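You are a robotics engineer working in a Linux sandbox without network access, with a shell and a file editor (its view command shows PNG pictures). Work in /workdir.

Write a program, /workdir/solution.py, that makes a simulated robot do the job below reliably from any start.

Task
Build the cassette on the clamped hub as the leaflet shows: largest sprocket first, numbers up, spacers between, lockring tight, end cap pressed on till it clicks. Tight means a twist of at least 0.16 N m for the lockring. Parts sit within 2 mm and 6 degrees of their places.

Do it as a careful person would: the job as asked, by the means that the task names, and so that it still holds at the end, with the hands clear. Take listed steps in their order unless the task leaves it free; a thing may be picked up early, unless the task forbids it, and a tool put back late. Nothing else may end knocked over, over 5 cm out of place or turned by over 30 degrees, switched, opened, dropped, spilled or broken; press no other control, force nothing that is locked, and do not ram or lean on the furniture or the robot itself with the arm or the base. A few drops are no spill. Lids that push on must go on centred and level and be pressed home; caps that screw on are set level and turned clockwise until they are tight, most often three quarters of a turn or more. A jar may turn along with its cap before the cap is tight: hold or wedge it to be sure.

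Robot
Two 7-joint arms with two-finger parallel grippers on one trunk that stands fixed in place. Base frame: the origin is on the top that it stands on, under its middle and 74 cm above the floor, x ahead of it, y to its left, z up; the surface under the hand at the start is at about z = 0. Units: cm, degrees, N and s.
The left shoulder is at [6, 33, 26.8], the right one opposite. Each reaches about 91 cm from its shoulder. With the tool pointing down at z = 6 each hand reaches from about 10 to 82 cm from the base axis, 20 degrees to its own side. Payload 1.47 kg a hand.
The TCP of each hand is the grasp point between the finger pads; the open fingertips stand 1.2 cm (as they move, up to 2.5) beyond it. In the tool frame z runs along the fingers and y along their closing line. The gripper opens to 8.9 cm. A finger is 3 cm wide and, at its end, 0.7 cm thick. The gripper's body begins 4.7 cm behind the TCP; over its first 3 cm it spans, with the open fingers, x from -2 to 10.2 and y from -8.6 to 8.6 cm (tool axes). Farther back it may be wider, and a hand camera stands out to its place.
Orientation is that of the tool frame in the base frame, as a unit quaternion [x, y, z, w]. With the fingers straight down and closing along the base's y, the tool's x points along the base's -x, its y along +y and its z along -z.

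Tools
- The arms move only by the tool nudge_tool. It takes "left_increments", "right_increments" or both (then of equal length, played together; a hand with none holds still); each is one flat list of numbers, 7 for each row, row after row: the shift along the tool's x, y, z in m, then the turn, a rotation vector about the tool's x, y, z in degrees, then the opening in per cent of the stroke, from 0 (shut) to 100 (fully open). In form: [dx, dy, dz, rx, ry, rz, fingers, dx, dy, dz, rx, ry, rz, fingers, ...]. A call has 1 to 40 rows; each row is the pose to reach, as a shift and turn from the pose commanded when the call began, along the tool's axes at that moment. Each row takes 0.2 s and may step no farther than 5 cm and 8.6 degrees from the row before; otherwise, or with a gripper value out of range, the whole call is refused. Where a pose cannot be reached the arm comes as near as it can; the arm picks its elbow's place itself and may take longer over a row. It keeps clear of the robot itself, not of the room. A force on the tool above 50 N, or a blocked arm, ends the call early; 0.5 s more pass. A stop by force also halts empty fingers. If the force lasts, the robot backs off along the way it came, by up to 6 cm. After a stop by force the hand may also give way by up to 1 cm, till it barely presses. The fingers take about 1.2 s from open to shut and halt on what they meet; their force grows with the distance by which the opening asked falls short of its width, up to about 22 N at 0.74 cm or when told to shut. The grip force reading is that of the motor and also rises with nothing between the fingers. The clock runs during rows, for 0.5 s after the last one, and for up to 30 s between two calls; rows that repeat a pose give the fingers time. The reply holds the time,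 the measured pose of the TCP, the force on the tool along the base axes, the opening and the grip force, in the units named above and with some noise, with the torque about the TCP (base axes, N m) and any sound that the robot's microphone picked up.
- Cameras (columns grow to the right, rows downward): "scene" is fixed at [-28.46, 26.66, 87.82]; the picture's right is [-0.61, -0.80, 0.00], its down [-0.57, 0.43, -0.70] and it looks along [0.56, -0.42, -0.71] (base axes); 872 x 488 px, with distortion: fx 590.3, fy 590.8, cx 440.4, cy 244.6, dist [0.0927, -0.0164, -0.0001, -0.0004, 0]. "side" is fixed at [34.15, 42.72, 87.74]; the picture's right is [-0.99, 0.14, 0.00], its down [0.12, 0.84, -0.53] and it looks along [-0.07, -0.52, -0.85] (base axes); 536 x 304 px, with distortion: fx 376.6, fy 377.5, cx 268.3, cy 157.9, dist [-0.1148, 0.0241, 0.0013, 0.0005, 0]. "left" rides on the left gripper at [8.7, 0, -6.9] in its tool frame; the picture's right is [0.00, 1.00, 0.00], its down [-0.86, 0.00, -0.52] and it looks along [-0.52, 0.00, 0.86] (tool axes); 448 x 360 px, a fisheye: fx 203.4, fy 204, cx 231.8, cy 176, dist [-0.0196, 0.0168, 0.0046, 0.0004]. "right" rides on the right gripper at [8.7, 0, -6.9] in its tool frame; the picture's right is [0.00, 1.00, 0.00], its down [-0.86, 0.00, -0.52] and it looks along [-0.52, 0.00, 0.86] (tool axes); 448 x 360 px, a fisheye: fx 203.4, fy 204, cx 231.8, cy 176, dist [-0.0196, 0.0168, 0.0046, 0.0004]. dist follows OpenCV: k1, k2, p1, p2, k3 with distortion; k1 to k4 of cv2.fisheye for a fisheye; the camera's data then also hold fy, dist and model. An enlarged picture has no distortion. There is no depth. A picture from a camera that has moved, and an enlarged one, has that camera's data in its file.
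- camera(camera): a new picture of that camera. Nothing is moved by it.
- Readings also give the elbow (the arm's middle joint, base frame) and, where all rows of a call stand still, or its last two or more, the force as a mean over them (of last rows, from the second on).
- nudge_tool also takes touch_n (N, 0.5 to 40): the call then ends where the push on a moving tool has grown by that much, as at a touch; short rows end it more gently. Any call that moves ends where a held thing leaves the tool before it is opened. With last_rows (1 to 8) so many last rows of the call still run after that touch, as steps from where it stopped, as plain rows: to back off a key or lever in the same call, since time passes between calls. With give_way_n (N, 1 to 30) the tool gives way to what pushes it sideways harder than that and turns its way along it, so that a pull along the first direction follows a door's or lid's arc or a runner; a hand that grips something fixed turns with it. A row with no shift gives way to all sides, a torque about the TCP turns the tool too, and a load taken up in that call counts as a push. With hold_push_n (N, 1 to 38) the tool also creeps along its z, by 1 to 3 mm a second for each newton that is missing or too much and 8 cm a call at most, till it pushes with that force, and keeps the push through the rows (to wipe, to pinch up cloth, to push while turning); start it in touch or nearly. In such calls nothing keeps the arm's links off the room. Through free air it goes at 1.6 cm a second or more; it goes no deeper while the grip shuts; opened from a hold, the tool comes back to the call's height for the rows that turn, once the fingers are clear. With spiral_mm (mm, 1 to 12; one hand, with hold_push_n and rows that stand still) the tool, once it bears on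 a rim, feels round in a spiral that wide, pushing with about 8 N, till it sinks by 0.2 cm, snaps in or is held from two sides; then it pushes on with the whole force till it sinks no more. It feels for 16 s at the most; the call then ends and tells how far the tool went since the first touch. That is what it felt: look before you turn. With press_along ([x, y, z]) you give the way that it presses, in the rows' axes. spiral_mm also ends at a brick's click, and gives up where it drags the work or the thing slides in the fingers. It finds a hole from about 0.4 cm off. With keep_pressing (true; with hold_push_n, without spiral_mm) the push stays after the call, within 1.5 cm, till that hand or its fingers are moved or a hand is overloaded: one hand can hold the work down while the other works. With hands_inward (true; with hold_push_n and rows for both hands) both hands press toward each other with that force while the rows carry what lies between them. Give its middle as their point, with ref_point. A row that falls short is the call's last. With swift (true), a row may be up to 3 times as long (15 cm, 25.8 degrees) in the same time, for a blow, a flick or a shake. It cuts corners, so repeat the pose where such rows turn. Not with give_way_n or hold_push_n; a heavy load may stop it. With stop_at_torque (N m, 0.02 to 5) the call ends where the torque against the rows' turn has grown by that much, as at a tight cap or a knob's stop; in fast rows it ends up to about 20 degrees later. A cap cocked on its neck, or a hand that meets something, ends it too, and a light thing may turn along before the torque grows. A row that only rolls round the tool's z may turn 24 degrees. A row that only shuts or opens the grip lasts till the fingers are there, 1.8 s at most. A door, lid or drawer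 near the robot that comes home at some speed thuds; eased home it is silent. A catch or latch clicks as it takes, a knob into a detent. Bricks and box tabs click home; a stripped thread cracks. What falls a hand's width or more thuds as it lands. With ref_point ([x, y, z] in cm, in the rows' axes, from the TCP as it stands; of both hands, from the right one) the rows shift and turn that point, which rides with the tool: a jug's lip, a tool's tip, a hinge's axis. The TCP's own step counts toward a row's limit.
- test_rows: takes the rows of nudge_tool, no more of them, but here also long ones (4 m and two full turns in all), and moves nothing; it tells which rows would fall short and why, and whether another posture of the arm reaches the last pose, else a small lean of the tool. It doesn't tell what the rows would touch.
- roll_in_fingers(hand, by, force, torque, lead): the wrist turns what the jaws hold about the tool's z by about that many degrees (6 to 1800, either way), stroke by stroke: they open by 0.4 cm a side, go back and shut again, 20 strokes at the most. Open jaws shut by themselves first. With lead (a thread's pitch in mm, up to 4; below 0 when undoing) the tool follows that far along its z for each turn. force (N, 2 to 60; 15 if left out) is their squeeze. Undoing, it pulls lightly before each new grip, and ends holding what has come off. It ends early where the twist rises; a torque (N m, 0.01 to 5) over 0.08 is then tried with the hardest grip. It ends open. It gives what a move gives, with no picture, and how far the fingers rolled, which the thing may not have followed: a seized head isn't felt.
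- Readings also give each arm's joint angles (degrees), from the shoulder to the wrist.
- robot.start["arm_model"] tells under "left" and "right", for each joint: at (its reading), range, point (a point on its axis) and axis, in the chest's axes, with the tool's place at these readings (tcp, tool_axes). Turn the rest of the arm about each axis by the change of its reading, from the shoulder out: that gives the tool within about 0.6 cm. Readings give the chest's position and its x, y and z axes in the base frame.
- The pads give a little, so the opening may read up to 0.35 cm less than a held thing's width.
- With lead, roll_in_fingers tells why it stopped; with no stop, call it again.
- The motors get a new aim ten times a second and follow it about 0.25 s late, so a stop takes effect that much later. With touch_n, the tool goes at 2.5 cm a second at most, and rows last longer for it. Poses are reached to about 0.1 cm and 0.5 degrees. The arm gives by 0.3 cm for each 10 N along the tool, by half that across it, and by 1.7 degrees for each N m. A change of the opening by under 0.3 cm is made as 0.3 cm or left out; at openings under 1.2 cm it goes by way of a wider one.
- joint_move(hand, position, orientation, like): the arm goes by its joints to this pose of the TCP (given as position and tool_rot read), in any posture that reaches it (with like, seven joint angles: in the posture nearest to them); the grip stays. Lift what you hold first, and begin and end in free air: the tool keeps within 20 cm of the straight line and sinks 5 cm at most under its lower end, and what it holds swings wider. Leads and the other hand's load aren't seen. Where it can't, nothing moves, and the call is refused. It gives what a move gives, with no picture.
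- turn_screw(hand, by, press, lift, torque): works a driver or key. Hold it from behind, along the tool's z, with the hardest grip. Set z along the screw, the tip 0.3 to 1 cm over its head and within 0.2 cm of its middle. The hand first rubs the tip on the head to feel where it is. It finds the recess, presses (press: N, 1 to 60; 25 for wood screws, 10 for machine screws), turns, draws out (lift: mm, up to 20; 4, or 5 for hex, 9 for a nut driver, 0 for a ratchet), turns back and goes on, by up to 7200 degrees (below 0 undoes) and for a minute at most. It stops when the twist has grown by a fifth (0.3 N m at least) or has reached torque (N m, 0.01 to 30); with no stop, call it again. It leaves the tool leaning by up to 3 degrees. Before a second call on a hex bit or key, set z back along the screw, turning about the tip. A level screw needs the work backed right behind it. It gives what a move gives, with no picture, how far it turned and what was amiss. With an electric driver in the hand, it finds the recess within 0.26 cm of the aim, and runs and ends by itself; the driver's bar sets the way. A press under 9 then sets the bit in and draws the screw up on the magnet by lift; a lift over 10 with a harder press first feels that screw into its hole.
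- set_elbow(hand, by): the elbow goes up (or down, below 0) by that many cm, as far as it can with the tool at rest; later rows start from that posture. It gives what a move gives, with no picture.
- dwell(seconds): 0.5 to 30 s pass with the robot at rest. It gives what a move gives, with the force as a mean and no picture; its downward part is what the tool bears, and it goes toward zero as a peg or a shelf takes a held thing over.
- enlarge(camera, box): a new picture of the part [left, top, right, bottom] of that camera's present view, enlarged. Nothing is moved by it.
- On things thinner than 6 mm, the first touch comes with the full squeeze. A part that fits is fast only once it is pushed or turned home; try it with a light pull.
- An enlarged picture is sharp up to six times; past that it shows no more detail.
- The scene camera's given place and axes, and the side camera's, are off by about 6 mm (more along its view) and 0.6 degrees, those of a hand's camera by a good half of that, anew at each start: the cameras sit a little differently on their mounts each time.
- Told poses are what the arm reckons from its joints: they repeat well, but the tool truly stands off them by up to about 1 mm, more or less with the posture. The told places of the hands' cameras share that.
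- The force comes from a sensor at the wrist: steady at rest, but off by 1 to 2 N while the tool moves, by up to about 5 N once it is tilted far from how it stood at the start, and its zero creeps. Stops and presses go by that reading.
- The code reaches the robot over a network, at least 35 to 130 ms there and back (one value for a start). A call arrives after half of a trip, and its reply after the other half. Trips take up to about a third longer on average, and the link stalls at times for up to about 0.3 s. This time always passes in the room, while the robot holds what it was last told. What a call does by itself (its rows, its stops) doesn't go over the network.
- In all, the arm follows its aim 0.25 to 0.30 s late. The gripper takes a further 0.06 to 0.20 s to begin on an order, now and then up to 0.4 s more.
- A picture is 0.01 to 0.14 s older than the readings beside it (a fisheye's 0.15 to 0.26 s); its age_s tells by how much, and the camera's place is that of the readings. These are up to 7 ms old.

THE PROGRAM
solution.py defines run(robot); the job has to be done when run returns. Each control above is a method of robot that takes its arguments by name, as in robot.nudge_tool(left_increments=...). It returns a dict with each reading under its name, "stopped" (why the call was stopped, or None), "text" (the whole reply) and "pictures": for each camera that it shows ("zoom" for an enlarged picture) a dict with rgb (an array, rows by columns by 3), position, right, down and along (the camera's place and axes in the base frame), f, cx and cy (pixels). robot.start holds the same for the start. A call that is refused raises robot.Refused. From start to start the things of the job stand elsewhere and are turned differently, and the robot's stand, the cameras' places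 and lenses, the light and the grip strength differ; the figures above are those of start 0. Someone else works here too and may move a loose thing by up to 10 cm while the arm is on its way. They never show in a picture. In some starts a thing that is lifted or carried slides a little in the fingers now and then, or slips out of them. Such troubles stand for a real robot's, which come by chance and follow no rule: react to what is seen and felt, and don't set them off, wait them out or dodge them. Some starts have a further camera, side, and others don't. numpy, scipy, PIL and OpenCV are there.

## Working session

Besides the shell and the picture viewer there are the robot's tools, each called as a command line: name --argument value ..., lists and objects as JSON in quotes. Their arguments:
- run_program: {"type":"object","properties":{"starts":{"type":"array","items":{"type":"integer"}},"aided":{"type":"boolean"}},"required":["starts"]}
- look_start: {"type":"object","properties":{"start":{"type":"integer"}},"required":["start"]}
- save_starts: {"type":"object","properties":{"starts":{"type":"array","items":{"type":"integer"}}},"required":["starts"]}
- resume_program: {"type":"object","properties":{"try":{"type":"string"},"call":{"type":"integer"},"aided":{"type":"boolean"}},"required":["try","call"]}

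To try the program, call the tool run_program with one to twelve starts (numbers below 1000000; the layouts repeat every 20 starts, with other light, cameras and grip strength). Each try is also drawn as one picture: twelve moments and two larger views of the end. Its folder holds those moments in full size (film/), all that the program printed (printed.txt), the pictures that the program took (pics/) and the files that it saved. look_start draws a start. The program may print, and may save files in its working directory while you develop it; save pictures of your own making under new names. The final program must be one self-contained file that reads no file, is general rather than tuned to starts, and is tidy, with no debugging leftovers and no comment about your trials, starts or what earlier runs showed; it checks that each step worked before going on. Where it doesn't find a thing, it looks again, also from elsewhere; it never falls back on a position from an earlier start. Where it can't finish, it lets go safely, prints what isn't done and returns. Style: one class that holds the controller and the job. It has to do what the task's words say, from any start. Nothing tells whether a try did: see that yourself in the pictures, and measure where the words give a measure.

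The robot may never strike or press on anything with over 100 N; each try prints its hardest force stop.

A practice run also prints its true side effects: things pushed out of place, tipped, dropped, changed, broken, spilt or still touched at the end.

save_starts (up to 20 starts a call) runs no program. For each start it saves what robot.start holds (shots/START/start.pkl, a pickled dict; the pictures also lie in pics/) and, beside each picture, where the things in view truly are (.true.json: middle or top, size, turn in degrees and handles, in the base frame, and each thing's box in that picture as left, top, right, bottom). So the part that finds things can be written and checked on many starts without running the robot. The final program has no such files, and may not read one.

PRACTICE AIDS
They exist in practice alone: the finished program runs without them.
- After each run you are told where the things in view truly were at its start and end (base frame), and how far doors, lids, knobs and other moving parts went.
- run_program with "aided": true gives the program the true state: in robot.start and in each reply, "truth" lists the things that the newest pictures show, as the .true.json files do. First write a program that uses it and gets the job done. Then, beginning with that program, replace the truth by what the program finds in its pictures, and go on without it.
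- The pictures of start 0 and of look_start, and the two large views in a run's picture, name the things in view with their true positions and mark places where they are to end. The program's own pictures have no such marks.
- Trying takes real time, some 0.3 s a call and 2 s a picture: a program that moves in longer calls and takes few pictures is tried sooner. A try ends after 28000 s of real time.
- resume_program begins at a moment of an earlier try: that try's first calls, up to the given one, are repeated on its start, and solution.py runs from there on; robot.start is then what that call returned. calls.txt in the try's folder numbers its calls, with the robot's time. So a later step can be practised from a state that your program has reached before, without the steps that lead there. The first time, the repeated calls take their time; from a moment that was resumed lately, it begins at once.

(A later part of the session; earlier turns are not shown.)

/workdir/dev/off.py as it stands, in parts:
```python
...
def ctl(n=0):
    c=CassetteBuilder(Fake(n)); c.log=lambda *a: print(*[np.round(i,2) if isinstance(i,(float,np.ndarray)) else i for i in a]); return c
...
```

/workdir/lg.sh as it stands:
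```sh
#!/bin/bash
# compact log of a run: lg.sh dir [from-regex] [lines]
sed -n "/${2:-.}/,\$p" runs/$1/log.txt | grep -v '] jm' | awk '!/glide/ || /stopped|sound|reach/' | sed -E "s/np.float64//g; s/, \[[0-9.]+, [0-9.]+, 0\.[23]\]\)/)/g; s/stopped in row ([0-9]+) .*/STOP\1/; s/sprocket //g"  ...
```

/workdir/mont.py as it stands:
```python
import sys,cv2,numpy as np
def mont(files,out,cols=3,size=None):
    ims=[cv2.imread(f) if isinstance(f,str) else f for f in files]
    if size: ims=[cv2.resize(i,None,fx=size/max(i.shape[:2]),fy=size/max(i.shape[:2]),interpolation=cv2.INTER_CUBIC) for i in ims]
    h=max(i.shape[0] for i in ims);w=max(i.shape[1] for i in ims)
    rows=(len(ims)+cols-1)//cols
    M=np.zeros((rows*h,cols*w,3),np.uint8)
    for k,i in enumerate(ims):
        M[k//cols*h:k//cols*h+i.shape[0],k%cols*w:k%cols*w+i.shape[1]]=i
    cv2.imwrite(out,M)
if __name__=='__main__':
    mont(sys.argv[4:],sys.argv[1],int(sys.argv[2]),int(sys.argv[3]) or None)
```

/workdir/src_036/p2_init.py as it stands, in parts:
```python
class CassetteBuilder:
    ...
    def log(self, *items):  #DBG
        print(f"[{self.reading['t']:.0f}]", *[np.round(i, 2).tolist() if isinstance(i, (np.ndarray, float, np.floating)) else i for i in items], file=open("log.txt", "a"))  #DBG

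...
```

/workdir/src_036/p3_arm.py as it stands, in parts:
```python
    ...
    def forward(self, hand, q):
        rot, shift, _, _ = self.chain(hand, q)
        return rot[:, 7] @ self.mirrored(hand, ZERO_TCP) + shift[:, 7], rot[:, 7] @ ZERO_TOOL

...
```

View /workdir/runs/036_start201/film.png

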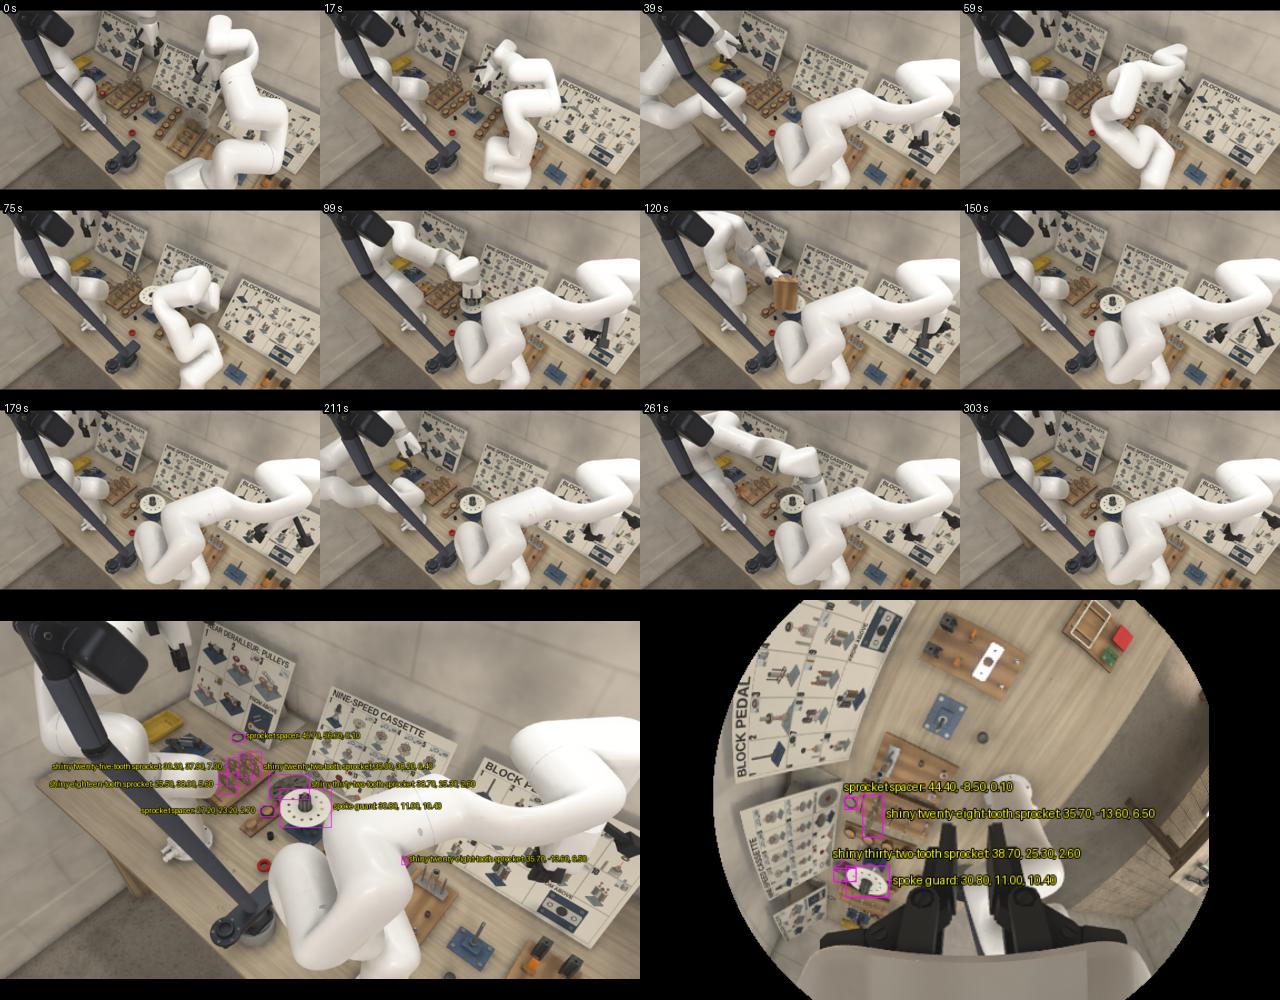

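```bash
cd /workdir && sed -n '/STEP 32/,/TROUBLE/p' runs/036_start201/log.txt | cut -c1-200 | head -22; echo; sed -n '/STEP 32/,/TROUBLE/p' runs/036_start202/log.txt | cut -c1-200 | head -24; for s in 200 203 205 206 207 208 209 210 211; do sed -n '/STEP 32/,/feed/p' runs/036_start$s/log.txt | grep -A4 "standing" | cut -c1-160 | sed -n '1p;4,5p'; done
```

```text
[100] STEP 32-tooth sprocket
[100] send {'left': 125, 'right': 171}
[100] glide left [30.89, 11.05, 20.0] err [-0.02, 0.0, -0.04] w 1.61 F [0.2, -0.2, -0.2]  []
[102] jm left [46.55, 35.24, 20.71] [-12.89, -9.32, 9.33, 130.05, 1.67, 61.15, -91.88] dq 0.67 None
[104] glide left [46.55, 35.24, 20.71] err [-0.05, -0.04, 0.02] w 1.61 F [0.0, 0.0, -0.5]  []
[106] hold 1 left (0, 1)
[106] standing 1 [40.07, 34.74, 7.25] [-0.01, -0.21, -0.04] [0.01, 0.02, 0.26] [-0.26, -0.02, 0.01] 0.77
[106] glide left [40.49, 34.76, 17.88] err [-0.05, 0.0, -0.06] w 1.61 F [-0.5, -0.4, -0.3]  []
[107] glide left [40.31, 34.75, 13.18] err [-0.01, -0.01, 0.01] w 1.61 F [0.0, -0.4, -0.2]  []
[109] glide left [40.31, 34.75, 13.18] err [-0.06, -0.02, -0.0] w 0.17 F [-2.2, -0.6, -0.3]  []
[111] glide left [40.62, 34.76, 21.18] err [-0.04, 0.02, 0.01] w 0.19 F [-0.1, -0.3, -7.0]  []
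[113] jm left [9.59, 8.18, 65.6] [26.74, -44.57, -6.9, 114.3, 75.75, 112.78, -61.56] dq 2.36 None
[115] jm left [31.91, 16.86, 20.52] [-15.59, -0.21, -1.05, 152.18, 63.95, 97.64, -64.93] dq 4.09 None
[117] glide left [31.91, 16.86, 20.52] err [-0.01, 0.08, -0.05] w 0.24 F [0.3, -0.5, -7.0]  []
[118] glide left [31.91, 16.86, 17.82] err [0.06, 0.04, -0.02] w 0.24 F [1.1, -0.2, -7.6]  []
[118] glide right [25.55, -46.69, 44.29] err [0.06, -0.0, 0.03] w 8.88 F [0.1, 0.0, -0.2]  []
[120] jm right [43.01, -23.71, 37.09] [-20.76, -28.88, 38.3, 118.89, -7.51, 78.56, 99.8] dq 0.4 None
[122] jm right [26.92, 11.07, 25.59] [-5.41, -17.85, 76.0, 122.88, -15.42, 52.12, 80.0] dq 0.6 None
[124] glide right [26.92, 11.07, 25.59] err [0.02, 0.01, 0.04] w 8.88 F [1.7, -0.3, 0.8]  []
[124] in hand 1 slide [-0.94, -0.22, 0.74] [4.52, 7.42, -1.31] 0.14
[124] in hand 1 slide [-1.9, 0.13, 1.47] [3.07, -18.1, 2.7] 0.12
[124] TROUBLE 32-tooth sprocket the plate does not show in the fingers

[195] STEP 32-tooth sprocket
[195] send {'left': 194, 'right': 258}
[195] glide left [25.93, 0.97, 20.0] err [-0.09, 0.01, -0.03] w 1.6 F [-0.1, 0.0, -0.3]  []
[197] jm left [46.48, 22.84, 20.51] [-27.44, -6.29, 44.59, 125.22, -4.86, 64.51, -68.77] dq 2.54 None
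[200] glide left [46.48, 22.84, 20.51] err [-0.01, -0.02, 0.02] w 1.6 F [-0.1, 0.0, 0.0]  []
[201] hold 1 left (-10, 1)
[201] standing 1 [39.97, 24.75, 7.32] [0.05, -0.19, 0.03] [0.01, -0.08, 0.23] [-0.23, -0.06, 0.01] 0.83
[201] glide left [40.46, 22.92, 17.79] err [-0.05, -0.05, 0.02] w 1.6 F [-0.1, 0.2, -0.1]  []
[202] glide left [40.24, 23.72, 13.16] err [0.04, -0.0, 0.07] w 1.6 F [-0.2, 0.0, 0.0]  []
[205] glide left [40.24, 23.72, 13.16] err [-0.01, -0.01, 0.04] w 0.19 F [-2.6, 0.1, -0.1]  []
[207] glide left [40.59, 22.78, 21.07] err [0.09, 0.07, 0.01] w 0.19 F [-0.2, 0.0, -6.9]  []
[209] jm left [45.62, 11.94, 35.28] [-14.19, -18.1, 23.32, 120.05, 41.44, 72.82, -68.8] dq 1.44 None
[211] jm left [31.07, 13.68, 33.97] [-25.05, -28.33, 25.78, 127.7, 45.11, 104.71, -67.16] dq 1.65 None
[212] jm left [27.89, 6.62, 20.52] [-24.51, -2.0, 30.11, 154.21, 75.36, 93.0, -63.62] dq 1.09 None
[214] glide left [27.89, 6.62, 20.52] err [0.05, -0.01, -0.02] w 0.67 F [0.4, -0.3, -6.8]  []
[216] glide left [27.89, 6.62, 17.82] err [0.04, 0.0, 0.01] w 0.64 F [0.5, -0.4, -6.4]  []
[217] glide right [25.55, -46.69, 44.29] err [0.02, -0.01, -0.05] w 8.9 F [-0.2, 0.2, -0.6]  []
[219] jm right [27.71, -2.33, 25.59] [-1.67, -29.26, 33.36, 138.91, 49.01, 74.82, -109.29] dq 2.77 None
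[220] glide right [27.71, -2.33, 25.59] err [0.15, -0.03, 0.05] w 8.93 F [1.6, -3.9, 2.0]  []
[221] in hand 1 slide [-1.04, 0.02, 1.04] [-1.45, 0.42, 3.35] 0.13
[221] in hand 1 slide [-1.37, 0.0, 1.44] [3.13, -11.94, 0.02] 0.11
[221] TROUBLE 32-tooth sprocket the plate does not show in the fingers
[230] STEP 32-tooth sprocket
[230] send {'left': 198, 'right': 265}
[116] standing 1 [37.66, 15.8, 7.28] [-0.07, 0.21, -0.01] [0.01, -0.19, 0.23] [-0.23, 0.09, 0.01] 0.74
[120] glide left [37.89, 15.8, 13.21] err [-0.05, 0.0, -0.01] w 0.15 F [-1.7, 0.2, 0.3]  []
[121] glide left [38.2, 15.8, 21.21] err [-0.04, 0.05, 0.03] w 0.15 F [-0.2, 0.0, -1.3]  []
[132] standing 1 [35.24, 20.93, 7.19] [-0.03, 0.15, -0.11] [0.0, -0.11, 0.08] [-0.08, -0.03, 0.0] 0.75
[136] glide left [35.45, 20.93, 13.12] err [-0.06, 0.05, -0.03] w 0.16 F [-2.5, -0.2, 0.0]  []
[137] glide left [35.74, 20.93, 21.11] err [0.01, 0.06, 0.03] w 0.16 F [0.0, 0.1, -1.2]  []
[126] standing 1 [42.32, 14.6, 7.45] [-0.05, 0.47, 0.16] [0.0, -0.56, 0.03] [-0.03, 0.06, 0.0] 0.73
[130] glide right [42.53, 12.57, 13.03] err [-0.04, 0.03, -0.04] w 0.17 F [-0.7, -0.4, 0.0]  []
[132] glide right [42.8, 10.69, 20.69] err [0.01, -0.02, -0.02] w 0.17 F [-0.3, -0.4, -1.7]  []
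[110] standing 1 [44.03, 39.52, 7.27] [-0.02, 0.39, -0.02] [-0.0, -0.27, 0.32] [-0.31, 0.19, 0.01] 0.81
[114] glide right [44.07, 36.55, 12.41] err [-0.01, -0.03, -0.02] w 0.15 F [-1.5, 0.3, 0.4]  []
[115] glide right [44.21, 33.78, 19.66] err [0.0, 0.01, -0.0] w 0.15 F [-1.7, 0.0, -1.2]  []
[113] standing 1 [42.83, 39.59, 7.32] [0.09, -0.14, 0.03] [-0.01, -0.49, 0.12] [-0.11, 0.02, 0.0] 0.77
[117] glide right [42.96, 36.62, 12.46] err [-0.02, -0.01, 0.0] w 0.15 F [-1.2, 0.2, 0.5]  []
[119] glide right [43.17, 33.86, 19.72] err [0.0, 0.02, 0.02] w 0.15 F [-0.1, -0.3, -1.1]  []
[140] standing 1 [35.35, 25.84, 7.27] [-0.01, -0.26, -0.02] [0.0, -0.02, 0.05] [-0.05, -0.03, 0.0] 0.8
[144] glide left [35.56, 25.86, 13.21] err [-0.07, 0.01, -0.03] w 0.16 F [-2.1, -0.2, 0.7]  []
[145] glide left [35.85, 25.88, 21.2] err [-0.02, 0.01, 0.01] w 0.16 F [-0.2, -0.2, -0.6]  []
[107] standing 1 [43.13, 35.41, 7.33] [0.02, -0.07, 0.04] [0.0, 0.01, 0.12] [-0.12, 0.03, 0.0] 0.81
[111] glide left [43.35, 35.4, 13.26] err [-0.0, -0.03, -0.02] w 0.15 F [0.0, -0.2, 0.5]  []
[113] glide left [43.65, 35.4, 21.26] err [-0.01, -0.01, 0.04] w 0.15 F [-0.1, -0.4, -0.9]  []
[116] standing 1 [39.85, 29.8, 7.17] [-0.07, 0.1, -0.13] [-0.01, 0.49, 0.04] [-0.03, -0.19, 0.0] 0.84
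[120] glide right [40.1, 27.78, 12.74] err [0.01, -0.03, 0.02] w 0.19 F [0.0, -0.4, -0.4]  []
[121] glide right [40.42, 25.9, 20.4] err [0.03, -0.04, -0.01] w 0.17 F [-0.1, -0.2, -1.7]  []
[110] standing 1 [44.99, 29.95, 7.32] [-0.07, 0.19, 0.02] [0.02, -0.22, 0.33] [-0.34, 0.1, 0.01] 0.79
[114] glide left [45.23, 29.96, 13.25] err [0.0, -0.07, -0.01] w 0.16 F [0.9, -0.2, 0.0]  []
[116] glide left [45.55, 29.98, 21.24] err [0.01, 0.0, 0.06] w 0.16 F [0.0, -0.1, -1.1]  []
```

```bash
cd /workdir && ./lg.sh 036_start200 "STEP 18" 28 170; echo; ./lg.sh 036_start200 "STEP 12" 14 170; echo ======; ./lg.sh 036_start203 "STEP 14" 22 170; grep -n -B3 -A3 "above\|exceed\|blocked" runs/036_start203/log.txt | cut -c1-220 | head -20
```

```text
[596] STEP 18-tooth sprocket
[596] send {'left': 0, 'right': 0}
[602] hold 6 left (-20, 1)
[602] standing 6 [23.15, 15.78, 4.42] [0.01, 0.18, -0.06] [0.01, -0.34, 0.21] [-0.21, -0.01, 0.01] 0.8
[619] in hand 6 slide [0.09, -0.02, -1.3] [-1.81, 2.31, -0.16] 0.13
[619] in hand 6 slide [0.14, 0.04, -1.57] [2.43, -16.57, 0.51] 0.11
[619] TROUBLE 18-tooth the plate does not show in the fingers
[626] glide left [23.27, 14.74, 7.27] err [0.17, -0.77, 4.51] w 0.15 F [0.0, 0.3, 0.3] STOP8
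[632] STEP 18-tooth sprocket
[632] send {'left': 20, 'right': 0}
[639] hold 6 right (0, -1)
[639] standing 6 [22.98, 15.93, 4.42] [-0.17, 0.15, -0.0] [-0.0, -0.12, -4.38] [1.07, 53.7, 77.24] 0.78
[657] in hand 6 slide [0.14, 0.08, 0.09] [0.07, 4.1, 0.71] 0.48
[660] in hand 6 slide [0.0, -0.04, -0.04] [-0.12, 0.12, -0.43] 0.47
[669] in hand 6 slide [0.04, 0.06, -0.02] [0.06, -0.22, -0.07] 0.57
[669] stack [0.02, 0.0, 0.0] 0.47
[671] in hand 6 slide [0.02, -0.01, -0.0] [0.19, 0.47, 0.17] 0.62
[671] stack [0.04, 0.0, -0.03] 0.48
[673] glide left [25.83, -9.05, 14.08] err [0.02, -0.01, 0.33] w 7.71 F [-0.5, 0.6, 1.6] STOP14
[677] thread [0.01, -0.01, 0.33] 1.58
[677] thread [0.01, -0.01, 0.33] 1.58
[684] glide left [25.87, -8.99, 15.2] err [0.06, 0.02, 0.32] w 3.84 F [-0.2, 0.5, 1.0] STOP10
[687] press 13.16 -0.04 None
[688] STEP spacer 6
[688] send {'left': 157, 'right': 178}
[694] take spacer left 0 300 [24.73, -21.03, 2.69] [0.0, 0.05, -0.16] 0.92
[706] in hand spacer slide [0.02, -0.12, -0.04] [-0.31, -0.22] 0.92
[706] stack [0.03, 0.03, -0.05] 0.46

[912] STEP 12-tooth sprocket
[912] send {'left': 9999, 'right': 9999}
[918] send {'left': 9999, 'right': 55}
[925] station fails right [89.38, -68.65, -89.73, 141.92, -38.66, 107.1, -130.23] 144.23
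[931] station fails right [85.83, 95.21, -93.09, 139.49, 44.99, 121.5, 110.8] 209.3
[938] station fails right [-4.36, -22.36, 2.15, 159.56, -0.59, 77.76, -2.12] 249.35
[939] station fails right [-34.79, -26.42, 33.49, 159.35, 9.56, 78.76, -13.3] 257.28
[941] station fails right [22.95, -24.63, -25.93, 159.36, -9.16, 78.68, 7.32] 265.32
[945] station fails right [89.76, -78.0, -88.8, 140.96, -41.64, 112.78, -124.25] 142.87
[952] station fails right [87.41, 59.69, -89.37, 143.15, 33.76, 100.01, 133.7] 146.84
[955] station fails right [86.48, 85.97, -91.81, 140.51, 42.81, 115.46, 116.68] 151.01
[962] station fails right [89.0, -45.33, -91.26, 144.1, -28.88, 94.77, -145.9] 162.51
[967] station fails right [75.31, -95.57, -71.34, 156.77, -47.83, 118.67, 62.77] 185.59
[973] TROUBLE 12-tooth neither arm can get to its work
======
[817] STEP 14-tooth sprocket
[817] send {'left': 190, 'right': 153}
[830] hold 8 right (30, 1)
[830] standing 8 [18.48, -29.07, 3.71] [0.04, 0.21, 0.04] [-0.02, -0.15, -1.29] [4.89, -47.86, 88.48] 0.37
[830] TROUBLE 14-tooth the plate is not in its slot
[836] STEP 14-tooth sprocket
[836] send {'left': 0, 'right': 0}
[842] send {'left': 0, 'right': 0}
[846] send {'left': 0, 'right': 0}
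[850] send {'left': 0, 'right': 0}
[854] rack [25.21, 20.81, 2.0] -0.06 0.47
[854] send {'left': 0, 'right': 51}
[859] rack [25.8, 20.98, 2.0] 0.09 0.5
[859] send {'left': 0, 'right': 0}
[863] rack [27.83, -28.76, 2.0] 3.14 0.55
[863] send {'left': 0, 'right': 0}
[870] rack [28.48, -28.75, 2.0] 3.09 0.61
[870] racked [9, 8] [1.4800000190734863, 1.4700000286102295]
[870] send {'left': 176, 'right': 156}
[879] hold 8 right (0, -1)
[879] standing 8 [38.32, -27.83, 3.64] [0.43, 0.41, -0.03] [0.3, -0.9, 3.69] [2.62, -49.58, 28.74] 0.15
[879] TROUBLE 14-tooth the plate is not in its slot
```

```bash
cd /workdir && ./lg.sh 036_start208 "STEP spacer 4" 60 170; echo ======; ./lg.sh 036_start209 "STEP spacer 6" 32 170
```

```text
[469] STEP spacer 4
[469] send {'left': 103, 'right': 104}
[482] take spacer left 0 200 [17.38, -9.16, 2.91] [0.05, -0.32, 0.06] 0.15
[482] TROUBLE spacer 4 the spacer is not where it was seen
[487] STEP spacer 4
[487] send {'left': 0, 'right': 0}
[491] send {'left': 133, 'right': 102}
[505] take spacer right 0 40 [28.73, 12.89, 2.75] [-0.07, -0.02, -0.1] 0.94
[516] in hand spacer slide [-0.04, -0.05, -0.03] [-0.01, -0.58] 0.86
[516] stack [0.06, 0.01, 0.1] 0.47
[518] glide right [25.9, 0.98, 14.37] err [-0.05, 0.01, 0.94] w 4.12 F [0.6, 0.5, 0.3] STOP9
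[520] thread [-0.05, 0.01, 0.94] 0.6
[520] glide right [25.85, 0.99, 15.31] err [0.0, -0.04, 0.0] w 4.07 F [-0.2, 0.1, 0.4] STOP3
[526] thread [-0.05, -0.01, 0.94] 0.6
[527] in hand spacer slide [0.03, 0.0, -0.01] [17.27, 5.55] 0.83
[527] stack [0.08, 0.01, 0.08] 0.46
[529] glide right [25.54, 0.85, 14.72] err [-0.05, 0.04, 0.52] w 4.12 F [0.1, -0.2, 0.2] STOP9
[531] thread [-0.05, 0.03, 0.52] 0.6
[531] thread [-0.05, 0.03, 0.52] 0.6
[538] glide right [25.79, 1.01, 14.6] err [0.06, 0.01, 2.19] w 3.75 F [0.2, -1.9, 1.4] STOP7
[540] press 12.54 1.83 None
[547] glide right [25.79, 1.01, 14.6] err [-0.04, 0.03, 1.42] w 3.73 F [-0.4, -0.4, -0.3] STOP9
[555] glide right [25.86, 1.04, 14.6] err [0.11, -0.04, 0.98] w 3.8 F [0.6, 0.3, -1.5] STOP4
[557] press 12.54 0.62 (array([0., 0., 0.]), 0)
[564] glide right [25.79, 1.01, 14.6] err [0.04, 0.02, 2.0] w 3.8 F [0.6, -0.1, 0.6] STOP7
[572] glide right [25.99, 0.84, 14.6] err [-0.04, 0.01, 1.22] w 3.8 F [0.0, -3.3, -0.1] STOP4
[573] press 12.54 0.86 (array([0., 0., 0.]), 0)
[582] glide right [25.79, 1.01, 14.6] err [0.07, 0.02, 2.1] w 4.0 F [0.3, -0.4, -0.3] STOP7
[590] glide right [25.93, 1.02, 14.6] err [0.0, -0.01, 2.0] w 3.96 F [-0.4, -0.9, 1.1] STOP4
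[591] press 12.54 1.64 (array([0., 0., 0.]), 0)
[591] glide right [25.93, 1.01, 20.0] err [0.0, -0.03, -0.05] w 3.73 F [-0.1, -0.6, -0.3] STOP2
[592] TROUBLE spacer 4 the spacer does not go home
[595] STEP spacer 4
[601] glide left [25.92, 0.98, 14.6] err [0.06, -0.08, 1.27] w 3.84 F [0.6, -0.9, 0.6] STOP9
[603] press 12.54 0.91 None
[611] glide left [25.92, 0.98, 14.6] err [0.05, 0.04, 0.11] w 3.73 F [0.1, -0.1, 1.9] STOP11
[620] glide left [26.09, 0.97, 14.6] err [-0.01, 0.02, 0.12] w 3.8 F [-0.7, -1.2, -1.3] STOP3
[621] press 12.54 -0.24 (array([0., 0., 0.]), 0)
[623] STEP 20-tooth sprocket
[623] send {'left': 162, 'right': 174}
[629] hold 5 left (20, 1)
[629] standing 5 [22.34, -20.71, 4.68] [1.49, 2.7, -0.2] [0.32, 0.19, 4.39] [-4.38, -0.53, 0.32] 0.09
[629] TROUBLE 20-tooth the plate is not in its slot
[634] STEP 20-tooth sprocket
[634] send {'left': 0, 'right': 0}
[638] send {'left': 0, 'right': 0}
[642] send {'left': 0, 'right': 0}
[646] send {'left': 0, 'right': 0}
[650] rack [25.26, 25.13, 2.0] 4.64 0.48
[650] send {'left': 0, 'right': 75}
[653] rack [25.85, 25.16, 2.0] 4.68 0.5
[653] send {'left': 0, 'right': 0}
[658] rack [11.74, -18.26, 2.0] 12.39 0.44
[658] send {'left': 9999, 'right': 0}
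[669] REFUSED right [-44.7, 76.29, -109.05, 110.03, -41.03, 133.27, 119.44] it found no way there; nothing moved
[676] rack [12.15, -18.08, 2.0] 12.05 0.44
[676] racked [8, 6, 5, 7, 9] [1.399999976158142, 1.2999999523162842, 1.309999942779541, 1.3899999856948853, 1.440000057220459]
[676] send {'left': 138, 'right': 161}
[693] hold 5 left (-10, 1)
[693] standing 5 [37.02, 25.94, 4.79] [1.74, 0.01, -0.08] [0.18, -0.52, 2.38] [8.55, -32.18, 104.1] 0.09
======
[602] STEP spacer 6
[602] send {'left': 36, 'right': 101}
[609] take spacer left 0 320 [32.84, -1.72, 2.73] [-0.07, -0.03, -0.12] 0.88
[622] in hand spacer slide [0.02, -0.11, -0.09] [-0.14, 0.25] 0.91
[622] stack [0.06, 0.03, 0.03] 0.47
[623] glide left [30.77, 11.08, 15.25] err [0.05, -0.11, 0.49] w 4.07 F [0.3, 0.0, 1.2] STOP7
[625] thread [0.05, -0.11, 0.49] 0.6
[625] thread [0.05, -0.11, 0.49] 0.6
[631] glide left [30.76, 11.15, 15.47] err [0.04, -0.05, 1.32] w 3.72 F [0.5, 0.8, 0.7] STOP7
[633] press 13.41 0.96 None
[641] glide left [30.76, 11.15, 15.47] err [0.1, 0.02, 0.53] w 3.67 F [0.4, -0.1, 1.1] STOP9
[649] glide left [30.96, 11.11, 15.47] err [-0.01, 0.0, 0.12] w 3.72 F [-0.5, 0.3, 2.0] STOP3
[651] press 13.41 -0.24 (array([0., 0., 0.]), 0)
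[652] STEP 16-tooth sprocket
[652] send {'left': 0, 'right': 0}
[657] hold 7 left (0, -1)
[657] standing 7 [31.4, -13.18, 4.05] [-0.03, 0.13, -0.02] [0.0, 0.01, 0.13] [-0.13, 0.01, 0.0] 0.79
[674] in hand 7 slide [-0.2, -0.05, -0.04] [-0.08, 0.28, -0.72] 0.44
[676] in hand 7 slide [-0.01, 0.04, 0.03] [0.12, -0.33, 0.72] 0.49
[686] in hand 7 slide [0.03, -0.01, -0.02] [0.05, -0.28, -0.01] 0.6
[686] stack [0.01, 0.01, -0.0] 0.5
[688] in hand 7 slide [-0.0, 0.01, 0.04] [0.06, 0.19, 0.02] 0.65
[688] stack [0.04, 0.04, -0.03] 0.47
[688] glide right [30.83, 10.97, 16.83] err [0.06, 0.02, 1.92] w 6.89 F [0.2, 0.1, -0.3] STOP1
[690] glide right [30.83, 10.97, 14.8] err [0.03, -0.06, 3.67] w 6.89 F [0.1, 0.6, 1.2] STOP6
[691] thread [0.04, -0.04, 3.67] 1.15
[708] thread [-0.13, -0.16, 3.42] 1.15
[709] in hand 7 slide [-0.23, -0.02, -0.13] [-4.5, 1.27, -0.43] 0.4
[709] in hand 7 slide [-0.2, 0.01, -0.21] [-5.31, 2.38, 0.05] 0.57
[709] stack [0.02, 0.03, 0.03] 0.45
[709] glide right [30.96, 11.18, 16.61] err [-0.14, -0.26, 1.59] w 6.84 F [0.3, 0.4, 0.1] STOP1
[711] glide right [30.96, 11.18, 14.64] err [-0.02, 0.01, 1.19] w 6.84 F [0.1, 0.6, 0.2] STOP15
```

```bash
cd /workdir && ./lg.sh 036_start210 "STEP spacer 5" 75 150 | grep -v "send\|stack \["
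```

```text
[523] STEP spacer 5
[536] take spacer left 0 40 [15.35, 17.51, 2.77] [-0.01, 0.02, -0.08] 0.92
[544] REFUSED left [133.83, -9.1, -88.89, 123.96, 84.37, 14.75, -65.73] it found no way there; nothing moved
[544] REFUSED left [148.79, 14.96, -114.06, 127.91, 52.7, 50.66, -72.46] it found no way there; nothing moved
[544] REFUSED left [157.0, 11.44, -106.65, 123.39, 50.41, 54.49, -78.81] it found no way there; nothing moved
[544] REFUSED left [138.99, 26.98, -107.05, 130.85, 64.59, 36.37, -62.34] it found no way there; nothing moved
[544] REFUSED left [148.63, 19.03, -108.73, 127.48, 53.1, 34.64, -76.33] it found no way there; nothing moved
[544] station fails left [148.75, 31.6, -115.7, 129.61, 30.52, 68.41, -82.96] 168.87
[544] REFUSED left [140.39, 24.1, -100.09, 123.29, 83.7, 35.09, -9.64] it found no way there; nothing moved
[544] REFUSED left [138.15, 24.59, -99.35, 119.53, 59.48, 43.81, -2.09] it found no way there; nothing moved
[544] REFUSED left [137.87, 14.51, -95.73, 119.0, 69.91, 33.02, -17.34] it found no way there; nothing moved
[544] REFUSED left [134.48, 21.98, -100.1, 116.88, 70.2, 31.84, 2.9] it found no way there; nothing moved
[544] REFUSED left [139.07, 12.66, -89.64, 126.97, 77.08, 31.0, -16.55] it found no way there; nothing moved
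[544] station fails left [137.15, 47.72, -111.53, 127.84, 44.6, 78.56, 5.69] 168.92
[544] REFUSED left [132.92, 9.56, -87.9, 112.19, 68.83, 18.34, -28.67] it found no way there; nothing moved
[544] REFUSED left [132.28, 40.29, -106.39, 124.83, 70.41, 59.7, -27.28] it found no way there; nothing moved
[544] REFUSED left [139.01, 29.38, -111.3, 119.76, 80.16, 56.04, -27.73] it found no way there; nothing moved
[544] REFUSED left [133.93, 46.15, -105.26, 124.4, 73.49, 50.23, -24.84] it found no way there; nothing moved
[544] REFUSED left [134.3, 49.52, -104.43, 124.03, 54.5, 74.62, -23.44] it found no way there; nothing moved
[544] station fails left [131.76, 57.86, -111.85, 126.74, 51.96, 86.23, -20.05] 170.47
[544] REFUSED left [109.09, -21.19, -46.65, 137.38, 59.99, 17.03, -21.99] it found no way there; nothing moved
[544] REFUSED left [109.09, -21.19, -46.65, 137.38, 59.99, 17.03, -21.99] it found no way there; nothing moved
[544] REFUSED left [121.16, -22.34, -44.71, 137.86, 71.17, 3.42, -24.55] it found no way there; nothing moved
[544] REFUSED left [113.48, -25.53, -48.03, 143.09, 84.64, -0.18, -20.64] it found no way there; nothing moved
[544] REFUSED left [123.15, -23.97, -52.25, 140.48, 79.02, 1.37, -27.05] it found no way there; nothing moved
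[544] station fails left [83.69, -15.57, -38.8, 131.05, -11.02, 61.65, -8.79] 172.48
[544] REFUSED left [104.57, -20.4, -42.51, 137.43, 61.47, 16.81, -53.21] it found no way there; nothing moved
[544] REFUSED left [104.57, -20.4, -42.51, 137.43, 61.47, 16.81, -53.21] it found no way there; nothing moved
[544] REFUSED left [89.29, -16.46, -41.46, 138.18, 40.24, 25.62, -53.6] it found no way there; nothing moved
[544] REFUSED left [110.68, -14.86, -41.38, 138.28, 71.92, 5.19, -47.45] it found no way there; nothing moved
[544] REFUSED left [120.01, -25.64, -52.12, 148.14, 92.62, -2.24, -45.18] it found no way there; nothing moved
[544] station fails left [74.64, -14.0, -30.52, 131.15, -8.06, 61.21, -71.22] 173.4
[544] REFUSED left [138.63, 25.69, -113.37, 129.27, 55.76, 52.06, -12.01] it found no way there; nothing moved
[544] REFUSED left [142.17, 39.28, -108.71, 128.77, 49.65, 54.28, -35.89] it found no way there; nothing moved
[544] REFUSED left [138.01, 30.16, -108.66, 129.11, 46.02, 48.0, -32.56] it found no way there; nothing moved
[544] REFUSED left [137.86, 25.63, -108.44, 126.78, 48.05, 53.65, -31.85] it found no way there; nothing moved
[544] REFUSED left [142.7, -0.99, -83.49, 131.82, 97.84, 7.27, -38.67] it found no way there; nothing moved
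[544] station fails left [142.66, 38.98, -112.81, 128.81, 37.39, 72.71, -28.55] 154.76
[544] REFUSED left [144.32, 35.75, -116.34, 126.49, 40.97, 58.63, -50.64] it found no way there; nothing moved
[544] REFUSED left [142.77, 12.82, -109.68, 127.88, 48.5, 36.03, -49.74] it found no way there; nothing moved
[544] REFUSED left [145.8, 11.81, -108.13, 119.34, 58.51, 38.93, -60.46] it found no way there; nothing moved
[544] REFUSED left [143.83, 27.33, -109.96, 131.26, 56.71, 38.34, -61.15] it found no way there; nothing moved
[544] REFUSED left [148.64, 30.08, -105.3, 126.31, 44.75, 59.18, -57.37] it found no way there; nothing moved
[544] station fails left [145.64, 35.08, -114.06, 129.24, 33.87, 70.36, -65.69] 155.78
[544] REFUSED left [151.28, 8.86, -96.03, 119.22, 63.98, 33.79, -5.25] it found no way there; nothing moved
[544] REFUSED left [157.0, 27.91, -110.27, 123.63, 43.86, 58.52, 4.08] it found no way there; nothing moved
[544] REFUSED left [157.0, 20.21, -109.52, 123.39, 59.52, 47.46, -5.33] it found no way there; nothing moved
[544] REFUSED left [148.55, 1.49, -105.28, 122.4, 57.05, 22.75, -13.11] it found no way there; nothing moved
[544] REFUSED left [149.36, 0.3, -75.96, 126.11, 82.01, 21.16, -21.9] it found no way there; nothing moved
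[544] station fails left [153.79, 27.05, -118.92, 130.07, 25.81, 66.11, 0.89] 157.47
[544] REFUSED left [142.61, 15.46, -99.4, 117.34, 69.88, 55.55, 17.25] it found no way there; nothing moved
[544] REFUSED left [140.63, 29.71, -105.83, 124.92, 57.82, 54.44, 31.93] it found no way there; nothing moved
[544] REFUSED left [129.2, 15.65, -97.21, 121.71, 68.4, 29.31, 1.38] it found no way there; nothing moved
[544] REFUSED left [141.37, 35.62, -116.25, 129.21, 42.13, 59.97, 24.09] it found no way there; nothing moved
[544] REFUSED left [138.59, 19.55, -96.69, 123.5, 67.84, 33.73, 14.04] it found no way there; nothing moved
[544] station fails left [143.93, 37.25, -113.3, 129.0, 35.85, 71.64, 32.7] 160.76
[544] REFUSED left [110.76, -21.57, -48.15, 137.35, 59.36, 17.14, -41.48] it found no way there; nothing moved
[544] REFUSED left [110.76, -21.57, -48.15, 137.35, 59.36, 17.14, -41.48] it found no way there; nothing moved
[544] REFUSED left [110.82, -25.24, -51.23, 136.75, 51.46, 21.33, -41.07] it found no way there; nothing moved
[544] REFUSED left [100.23, -16.56, -50.56, 134.14, 39.45, 30.99, -41.95] it found no way there; nothing moved
[544] REFUSED left [97.6, -15.69, -41.95, 136.29, 27.16, 34.9, -43.11] it found no way there; nothing moved
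[544] station fails left [87.02, -16.34, -41.8, 131.0, -12.27, 61.88, -47.75] 160.94
[544] TROUBLE spacer 5 the left arm cannot get to its work
[564] STEP spacer 5
[571] take spacer left 0 60 [34.57, 18.48, 2.76] [0.1, -0.07, -0.09] 0.9
[584] in hand spacer slide [0.03, 0.09, 0.04] [-0.13, 0.51] 0.88
[585] glide left [35.85, 6.04, 14.81] err [0.03, -0.02, 1.1] w 4.13 F [-0.2, 0.0, -0.5] STOP7
[587] thread [0.03, -0.02, 1.1] 0.6
[587] glide left [35.88, 6.02, 15.91] err [-0.09, -0.03, -0.59] w 4.13 F [0.1, -0.1, -0.2] STOP3
[592] thread [-0.06, -0.04, 0.51] 0.6
[598] glide left [35.9, 5.95, 15.04] err [-0.01, -0.01, 0.44] w 3.77 F [-0.8, 0.7, 0.7] STOP10
[601] press 12.98 0.08 None
```

```bash
cd /workdir && for s in 200 203 205 206 207 208 209 210 211; do echo -n "$s: "; awk '/STEP/{printf " | %s%s:",$3,($3=="spacer"?$4:"")} /thread/{gsub(/[][,]/,""); k=$3" "$4" "$5; if(k!=last){printf " %s/%s",$5,$6}; last=k} /\] press/{printf " p%s",$4}' runs/036_start$s/log.txt | sed 's/-tooth/T/g; s/spacer/s/g' | cut -c1-900; echo; done
```

```text
200:  | survey: | spoke: 0.05/0.55 p0.06 | 32T: -0.01/0.55 p0.03 | s1: 0.34/0.6 p0.02 | 28T: -0.01/0.55 p0.04 | s2: 0.33/0.6 p0.05 | 25T: -0.04/0.55 p-0.02 | s3: 0.34/0.6 p0.07 | 22T: 0.03/0.55 p0.03 | s4: 1.06/0.6 1.03/0.6 0.49/0.6 p0.04 | 20T: -0.02/0.55 p0.05 | s5: 0.61/0.6 0.24/0.6 p-0.04 | 18T: | 18T: 0.33/1.58 p-0.04 | s6: 0.25/0.6 p-0.05 | 16T: 1.38/1.15 0.26/1.15 p-0.01 | s7: 0.27/0.6 p-0.04 | 14T: 0.21/0.71 p-0.07 | s8: 0.24/0.6 p-0.1 | 12T: | 12T: | 12T: | 12T: | 12T: | 12T:

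203:  | survey: | spoke: 0.0/0.55 p0.45 p-0.01 | 32T: -0.0/0.55 p-0.02 | s1: 0.34/0.6 p0.02 | 28T: 0.93/0.55 -1.71/0.55 p-0.02 | s2: 0.27/0.6 p-0.04 | 25T: -0.04/0.55 p0.0 | s3: 1.71/0.6 1.2/0.6 0.35/0.6 p0.01 | 22T: -0.01/0.55 p-0.03 | s4: 1.32/0.6 0.29/0.6 p1.64 p-0.01 | 20T: -0.01/0.55 p-0.05 | s5: 0.74/0.6 0.33/0.6 p-0.03 | 18T: 1.72/1.58 0.4/1.58 p-0.03 | s6: 0.3/0.6 p-0.05 | 16T: 1.31/1.15 0.22/1.15 p-0.08 | s7: 0.25/0.6 p-0.06 | 14T: | 14T: | 14T: | 14T: | 14T: | 14T:

205:  | survey: | spoke: 0.05/0.55 p0.01 | 32T: 0.01/0.55 p-0.01 | s1: 0.34/0.6 p0.0 | 28T: 0.72/0.55 -1.72/0.55 p-0.01 | s2: 2.42/0.6 0.28/0.6 p-0.02 | 25T: -0.03/0.55 p-0.03 | s3: 1.87/0.6 1.31/0.6 0.83/0.6 0.78/0.6 3.45/0.6 3.34/0.6 3.32/0.6 3.34/0.6 p2.61 p0.61 p-0.24 | 22T: 1.04/0.55 1.05/0.55 1.11/0.55 1.03/0.55 0.98/0.55 0.97/0.55 1.04/0.55 1.07/0.55 1.14/0.55 0.73/0.55 1.24/0.55 1.06/0.55 | 22T: 1.0/0.55 1.05/0.55 0.97/0.55 0.91/0.55 0.98/0.55 0.7/0.55 0.6/0.55 -0.92/0.55 p-0.01 | s4: 0.31/0.6 p-0.0 | 20T: -0.03/0.55 p-0.02 | s5: 0.29/0.6 p-0.03 | 18T: 1.69/1.58 0.12/1.58 p-0.04 | s6: 0.56/0.6 p0.92 p0.04 | 16T: 1.53/1.15 1.14/1.15 p1.31 p1.33 p1.32 p1.12 p1.09 p1.1 | 16T: p1.08 p1.09 p1.09 p1.12 p1.1 p1.13 | 16T: p1.06 p-0.05 | s7: 0.25/0.6 p-0.09 | 14T: 0.85/0.71 0.19/0.71 p-0.09 | s8: 0.21/0.6 p-0.12 | 12T: 0.4/0.45 p0.16 | lockring: 0.34/0.6 p0.01 | end: | end: 0.1/0.6 p-0.01

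206:  | survey: | spoke: 0.02/0.55 p-0.0 | 32T: 0.01/0.55 p-0.01 | s1: 1.12/0.6 0.27/0.6 p-0.04 | 28T: 0.01/0.55 p-0.0 | s2: 2.26/0.6 0.32/0.6 p-0.01 | 25T: 0.01/0.55 p-0.02 | s3: 1.64/0.6 0.25/0.6 p-0.05 | 22T: 0.04/0.55 p-0.01 | s4: 1.28/0.6 0.94/0.6 0.29/0.6 p-0.0 | 20T: -0.02/0.55 p-0.06 | s5: 0.31/0.6 p0.0 | 18T: 0.22/1.58 p-0.04 | s6: 0.53/0.6 p-0.08 | 16T: 1.36/1.15 0.22/1.15 p-0.07 | s7: 0.25/0.6 p-0.14 | 14T: 0.94/0.71 0.22/0.71 p-0.07 | s8: 0.24/0.6 p-0.1 | 12T: 0.26/0.45 p-0.08 | lockring: 0.27/0.6 p0.01 | end: 0.02/0.6 p0.11

207:  | survey: | spoke: 0.02/0.55 p0.02 | 32T: 0.03/0.55 p0.02 | s1: 0.34/0.6 p0.04 | 28T: 0.9/0.55 -1.67/0.55 p0.07 | s2: 2.2/0.6 0.36/0.6 p0.05 | 25T: 0.01/0.55 p0.06 | s3: 1.97/0.6 0.3/0.6 p0.01 | 22T: 0.8/0.55 -1.01/0.55 p-0.01 | s4: 1.26/0.6 0.3/0.6 p0.02 | 20T: 0.02/0.55 p0.0 | s5: 1.13/0.6 0.35/0.6 p0.03 | 18T: 1.7/1.58 0.18/1.58 p-0.05 | s6: 0.51/0.6 p0.96 p-0.29 | 16T: 1.55/1.15 0.23/1.15 p-0.06 | s7: 0.32/0.6 p-0.03 | 14T: | 14T: 0.13/0.71 p-0.04 | s8: 0.22/0.6 p-0.11 | 12T: | 12T: 0.28/0.45 p-0.02 | lockring: 0.21/0.6 p0.07 | end: 0.4/0.6 p0.04

208:  | survey: | spoke: 0.02/0.55 p0.5 p0.03 | 32T: 0.75/0.55 -2.16/0.55 p0.02 | s1: 0.31/0.6 p-0.02 | 28T: 0.82/0.55 -1.72/0.55 p0.02 | s2: 0.32/0.6 p0.03 | 25T: 0.0/0.55 p0.02 | s3: 1.44/0.6 0.29/0.6 p-0.02 | 22T: -0.01/0.55 p-0.02 | s4: | s4: 0.94/0.6 0.94/0.6 0.52/0.6 p1.83 p0.62 p0.86 p1.64 | s4: p0.91 p-0.24 | 20T: | 20T: | 20T: | 20T: | 20T: | 20T:

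209:  | survey: | spoke: 0.0/0.55 p0.01 | 32T: 0.01/0.55 p0.02 | s1: 2.6/0.6 0.36/0.6 p0.05 | 28T: 0.03/0.55 p0.06 | s2: 0.25/0.6 p-0.05 | 25T: 0.03/0.55 p-0.05 | s3: 0.23/0.6 p-0.03 | 22T: 0.64/0.55 -1.09/0.55 p-0.07 | s4: 0.24/0.6 p-0.06 | 20T: 0.0/0.55 p-0.08 | s5: 0.32/0.6 p0.01 | 18T: 0.24/1.58 p-0.01 | s6: 0.49/0.6 p0.96 p-0.24 | 16T: 3.67/1.15 3.42/1.15 1.19/1.15 0.51/1.15 p-0.28 | s7: 0.01/0.6 p-0.36 | 14T: 0.87/0.71 -0.08/0.71 p-0.27 | s8: 0.01/0.6 p-0.31 | 12T: | 12T: 0.05/0.45 p-0.39 | lockring: 0.26/0.6 p-0.03 | end: 0.02/0.6 p-0.04

210:  | survey: | spoke: 0.04/0.55 p0.01 | 32T: -0.02/0.55 p-0.01 | s1: 2.65/0.6 0.3/0.6 p3.09 p-0.01 | 28T: 0.02/0.55 p-0.01 | s2: 0.24/0.6 p-0.05 | 25T: 0.05/0.55 p-0.01 | s3: 1.91/0.6 0.22/0.6 p-0.07 | 22T: 0.03/0.55 p-0.07 | s4: 0.31/0.6 p-0.04 | 20T: 0.04/0.55 p-0.09 | s5: | s5: 1.1/0.6 0.51/0.6 p0.08 | 18T: 2.0/1.58 1.78/1.58 1.99/1.58 1.72/1.58 1.95/1.58 1.42/1.58 p1.71 p1.5 p1.49 p1.49 p1.5 p1.5 | 18T: p1.49 p1.5 p1.48 p1.49 p1.5 p1.57 | 18T: p1.48 p1.48 p1.5 p1.53 p1.49 p1.49 | 18T: p1.51 p1.54 p1.48 p1.5 p1.49 p1.5 | 18T: p1.48 p1.51 p1.49 p1.51 p1.5 p1.49 | 18T: p1.5 p1.48 p1.48 p1.49 p1.49 p1.52

211:  | survey: | spoke: -0.03/0.55 p-0.0 | 32T: -0.01/0.55 p0.01 | s1: 0.35/0.6 p0.01 | 28T: 0.0/0.55 p-0.03 | s2: 0.3/0.6 p-0.01 | 25T: 0.69/0.55 -1.28/0.55 p-0.03 | s3: 0.28/0.6 p-0.03 | 22T: 0.02/0.55 p-0.0 | s4: 1.41/0.6 0.28/0.6 p-0.0 | 20T: 0.03/0.55 p-0.03 | s5: 0.92/0.6 0.41/0.6 p-0.07 | 18T: 0.23/1.58 p-0.05 | s6: 0.27/0.6 p0.55 p-0.07 | 16T: 0.18/1.15 p-0.06 | s7: 0.24/0.6 p-0.11 | 14T: | 14T: | 14T: 0.23/0.71 p-0.07 | s8: 0.25/0.6 p-0.08 | 12T: 0.44/0.45 p-0.08 | lockring: 0.32/0.6 p0.01 | end: 0.07/0.6 p-0.01
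```

```bash
cd /workdir && cat > dev/t20.py <<'E'
from off import *
import re,ast
c=ctl(0)
for s in (200,203,205,206,207,208,209,210,211):
    q={}; step=''; prev=None; out=[]
    L=open(f'runs/036_start{s}/log.txt').read().split('\n')
    for i,l in enumerate(L):
        m=re.match(r'\[\d+\] jm (\w+) \[.*?\] (\[.*?\])',l)
        if m: q[m[1]]=ast.literal_eval(m[2])
        if 'STEP' in l: step=l.split('STEP ')[1][:8]
        m=re.match(r'\[\d+\] glide (\w+)',l)
        if m: hand=m[1]
        if '] stack' in l: st=ast.literal_eval(re.search(r'\[-?\d\S*, \S+, \S+\]',l)[0])
        m=re.match(r'\[\d+\] thread (\[.*?\]) (\S+)',l)
        if m:
            v=np.array(ast.literal_eval(m[1])); lim=float(m[2])
            if ('spacer' in step or step[:2] in('18','16','14','12')) and prev is not None and prev[0][2]>lim and v[2]<lim and i-prev[1]==2:
                ax=c.forward(hand,q[hand])[1][0]; out.append(f"{step[:2]}{hand[0]}({(v@ax)[0]:+.2f},{(v@ax)[1]:+.2f}|{(prev[0]@ax)[0]:+.2f},{(prev[0]@ax)[1]:+.2f}|z{st[2]:+.2f})")
            prev=(v,i)
    print(s,' '.join(out))
E
cd dev; python3 t20.py
```

```text
200 spl(-0.13,-0.05|-0.03,+0.04|z-0.01) 16r(+0.08,-0.02|+0.09,+0.06|z+0.05)
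203 spl(-0.16,+0.05|+0.01,-0.05|z-0.00) spl(-0.08,-0.01|+0.05,+0.01|z-0.01) 18l(-0.01,+0.01|+0.18,-0.05|z-0.05) 16r(+0.02,-0.06|+0.13,+0.02|z+0.08)
205 spr(-0.14,+0.09|+0.08,-0.02|z+0.08) 18r(-0.07,+0.03|+0.22,+0.02|z+0.06) 16r(+0.14,-0.10|+0.14,+0.05|z+0.08) 14l(+0.02,+0.02|+0.11,-0.02|z+0.02)
206 spl(-0.14,-0.04|-0.03,+0.02|z+0.09) spr(-0.10,-0.02|+0.02,+0.00|z+0.07) spl(-0.08,-0.01|+0.00,+0.05|z+0.08) 16r(+0.01,+0.03|+0.11,+0.10|z+0.05) 14r(+0.03,-0.06|+0.13,+0.06|z+0.04)
207 spr(-0.19,+0.01|+0.02,-0.05|z+0.10) spl(-0.16,-0.07|+0.07,+0.02|z+0.12) spr(-0.15,-0.06|+0.01,-0.00|z+0.06) spr(-0.11,-0.04|+0.07,+0.03|z+0.06) 18r(+0.00,-0.07|+0.13,+0.02|z+0.02) 16r(+0.01,-0.03|+0.19,+0.03|z+0.03)
208 spr(-0.22,-0.05|-0.12,-0.05|z+0.13)
209 spl(-0.11,+0.06|-0.04,-0.01|z+0.12) 16r(-0.12,+0.03|+0.12,+0.02|z+0.03) 14l(+0.02,+0.01|+0.20,-0.07|z+0.09)
210 spl(-0.11,-0.01|+0.02,-0.09|z+0.02) spr(-0.10,-0.06|+0.00,+0.05|z+0.08) spl(-0.07,-0.01|+0.01,+0.03|z+0.04) 18l(+0.88,-0.22|+0.28,+0.10|z+0.05)
211 spl(-0.10,-0.03|+0.07,-0.02|z+0.10) spl(-0.08,-0.04|+0.01,-0.03|z+0.05)
```

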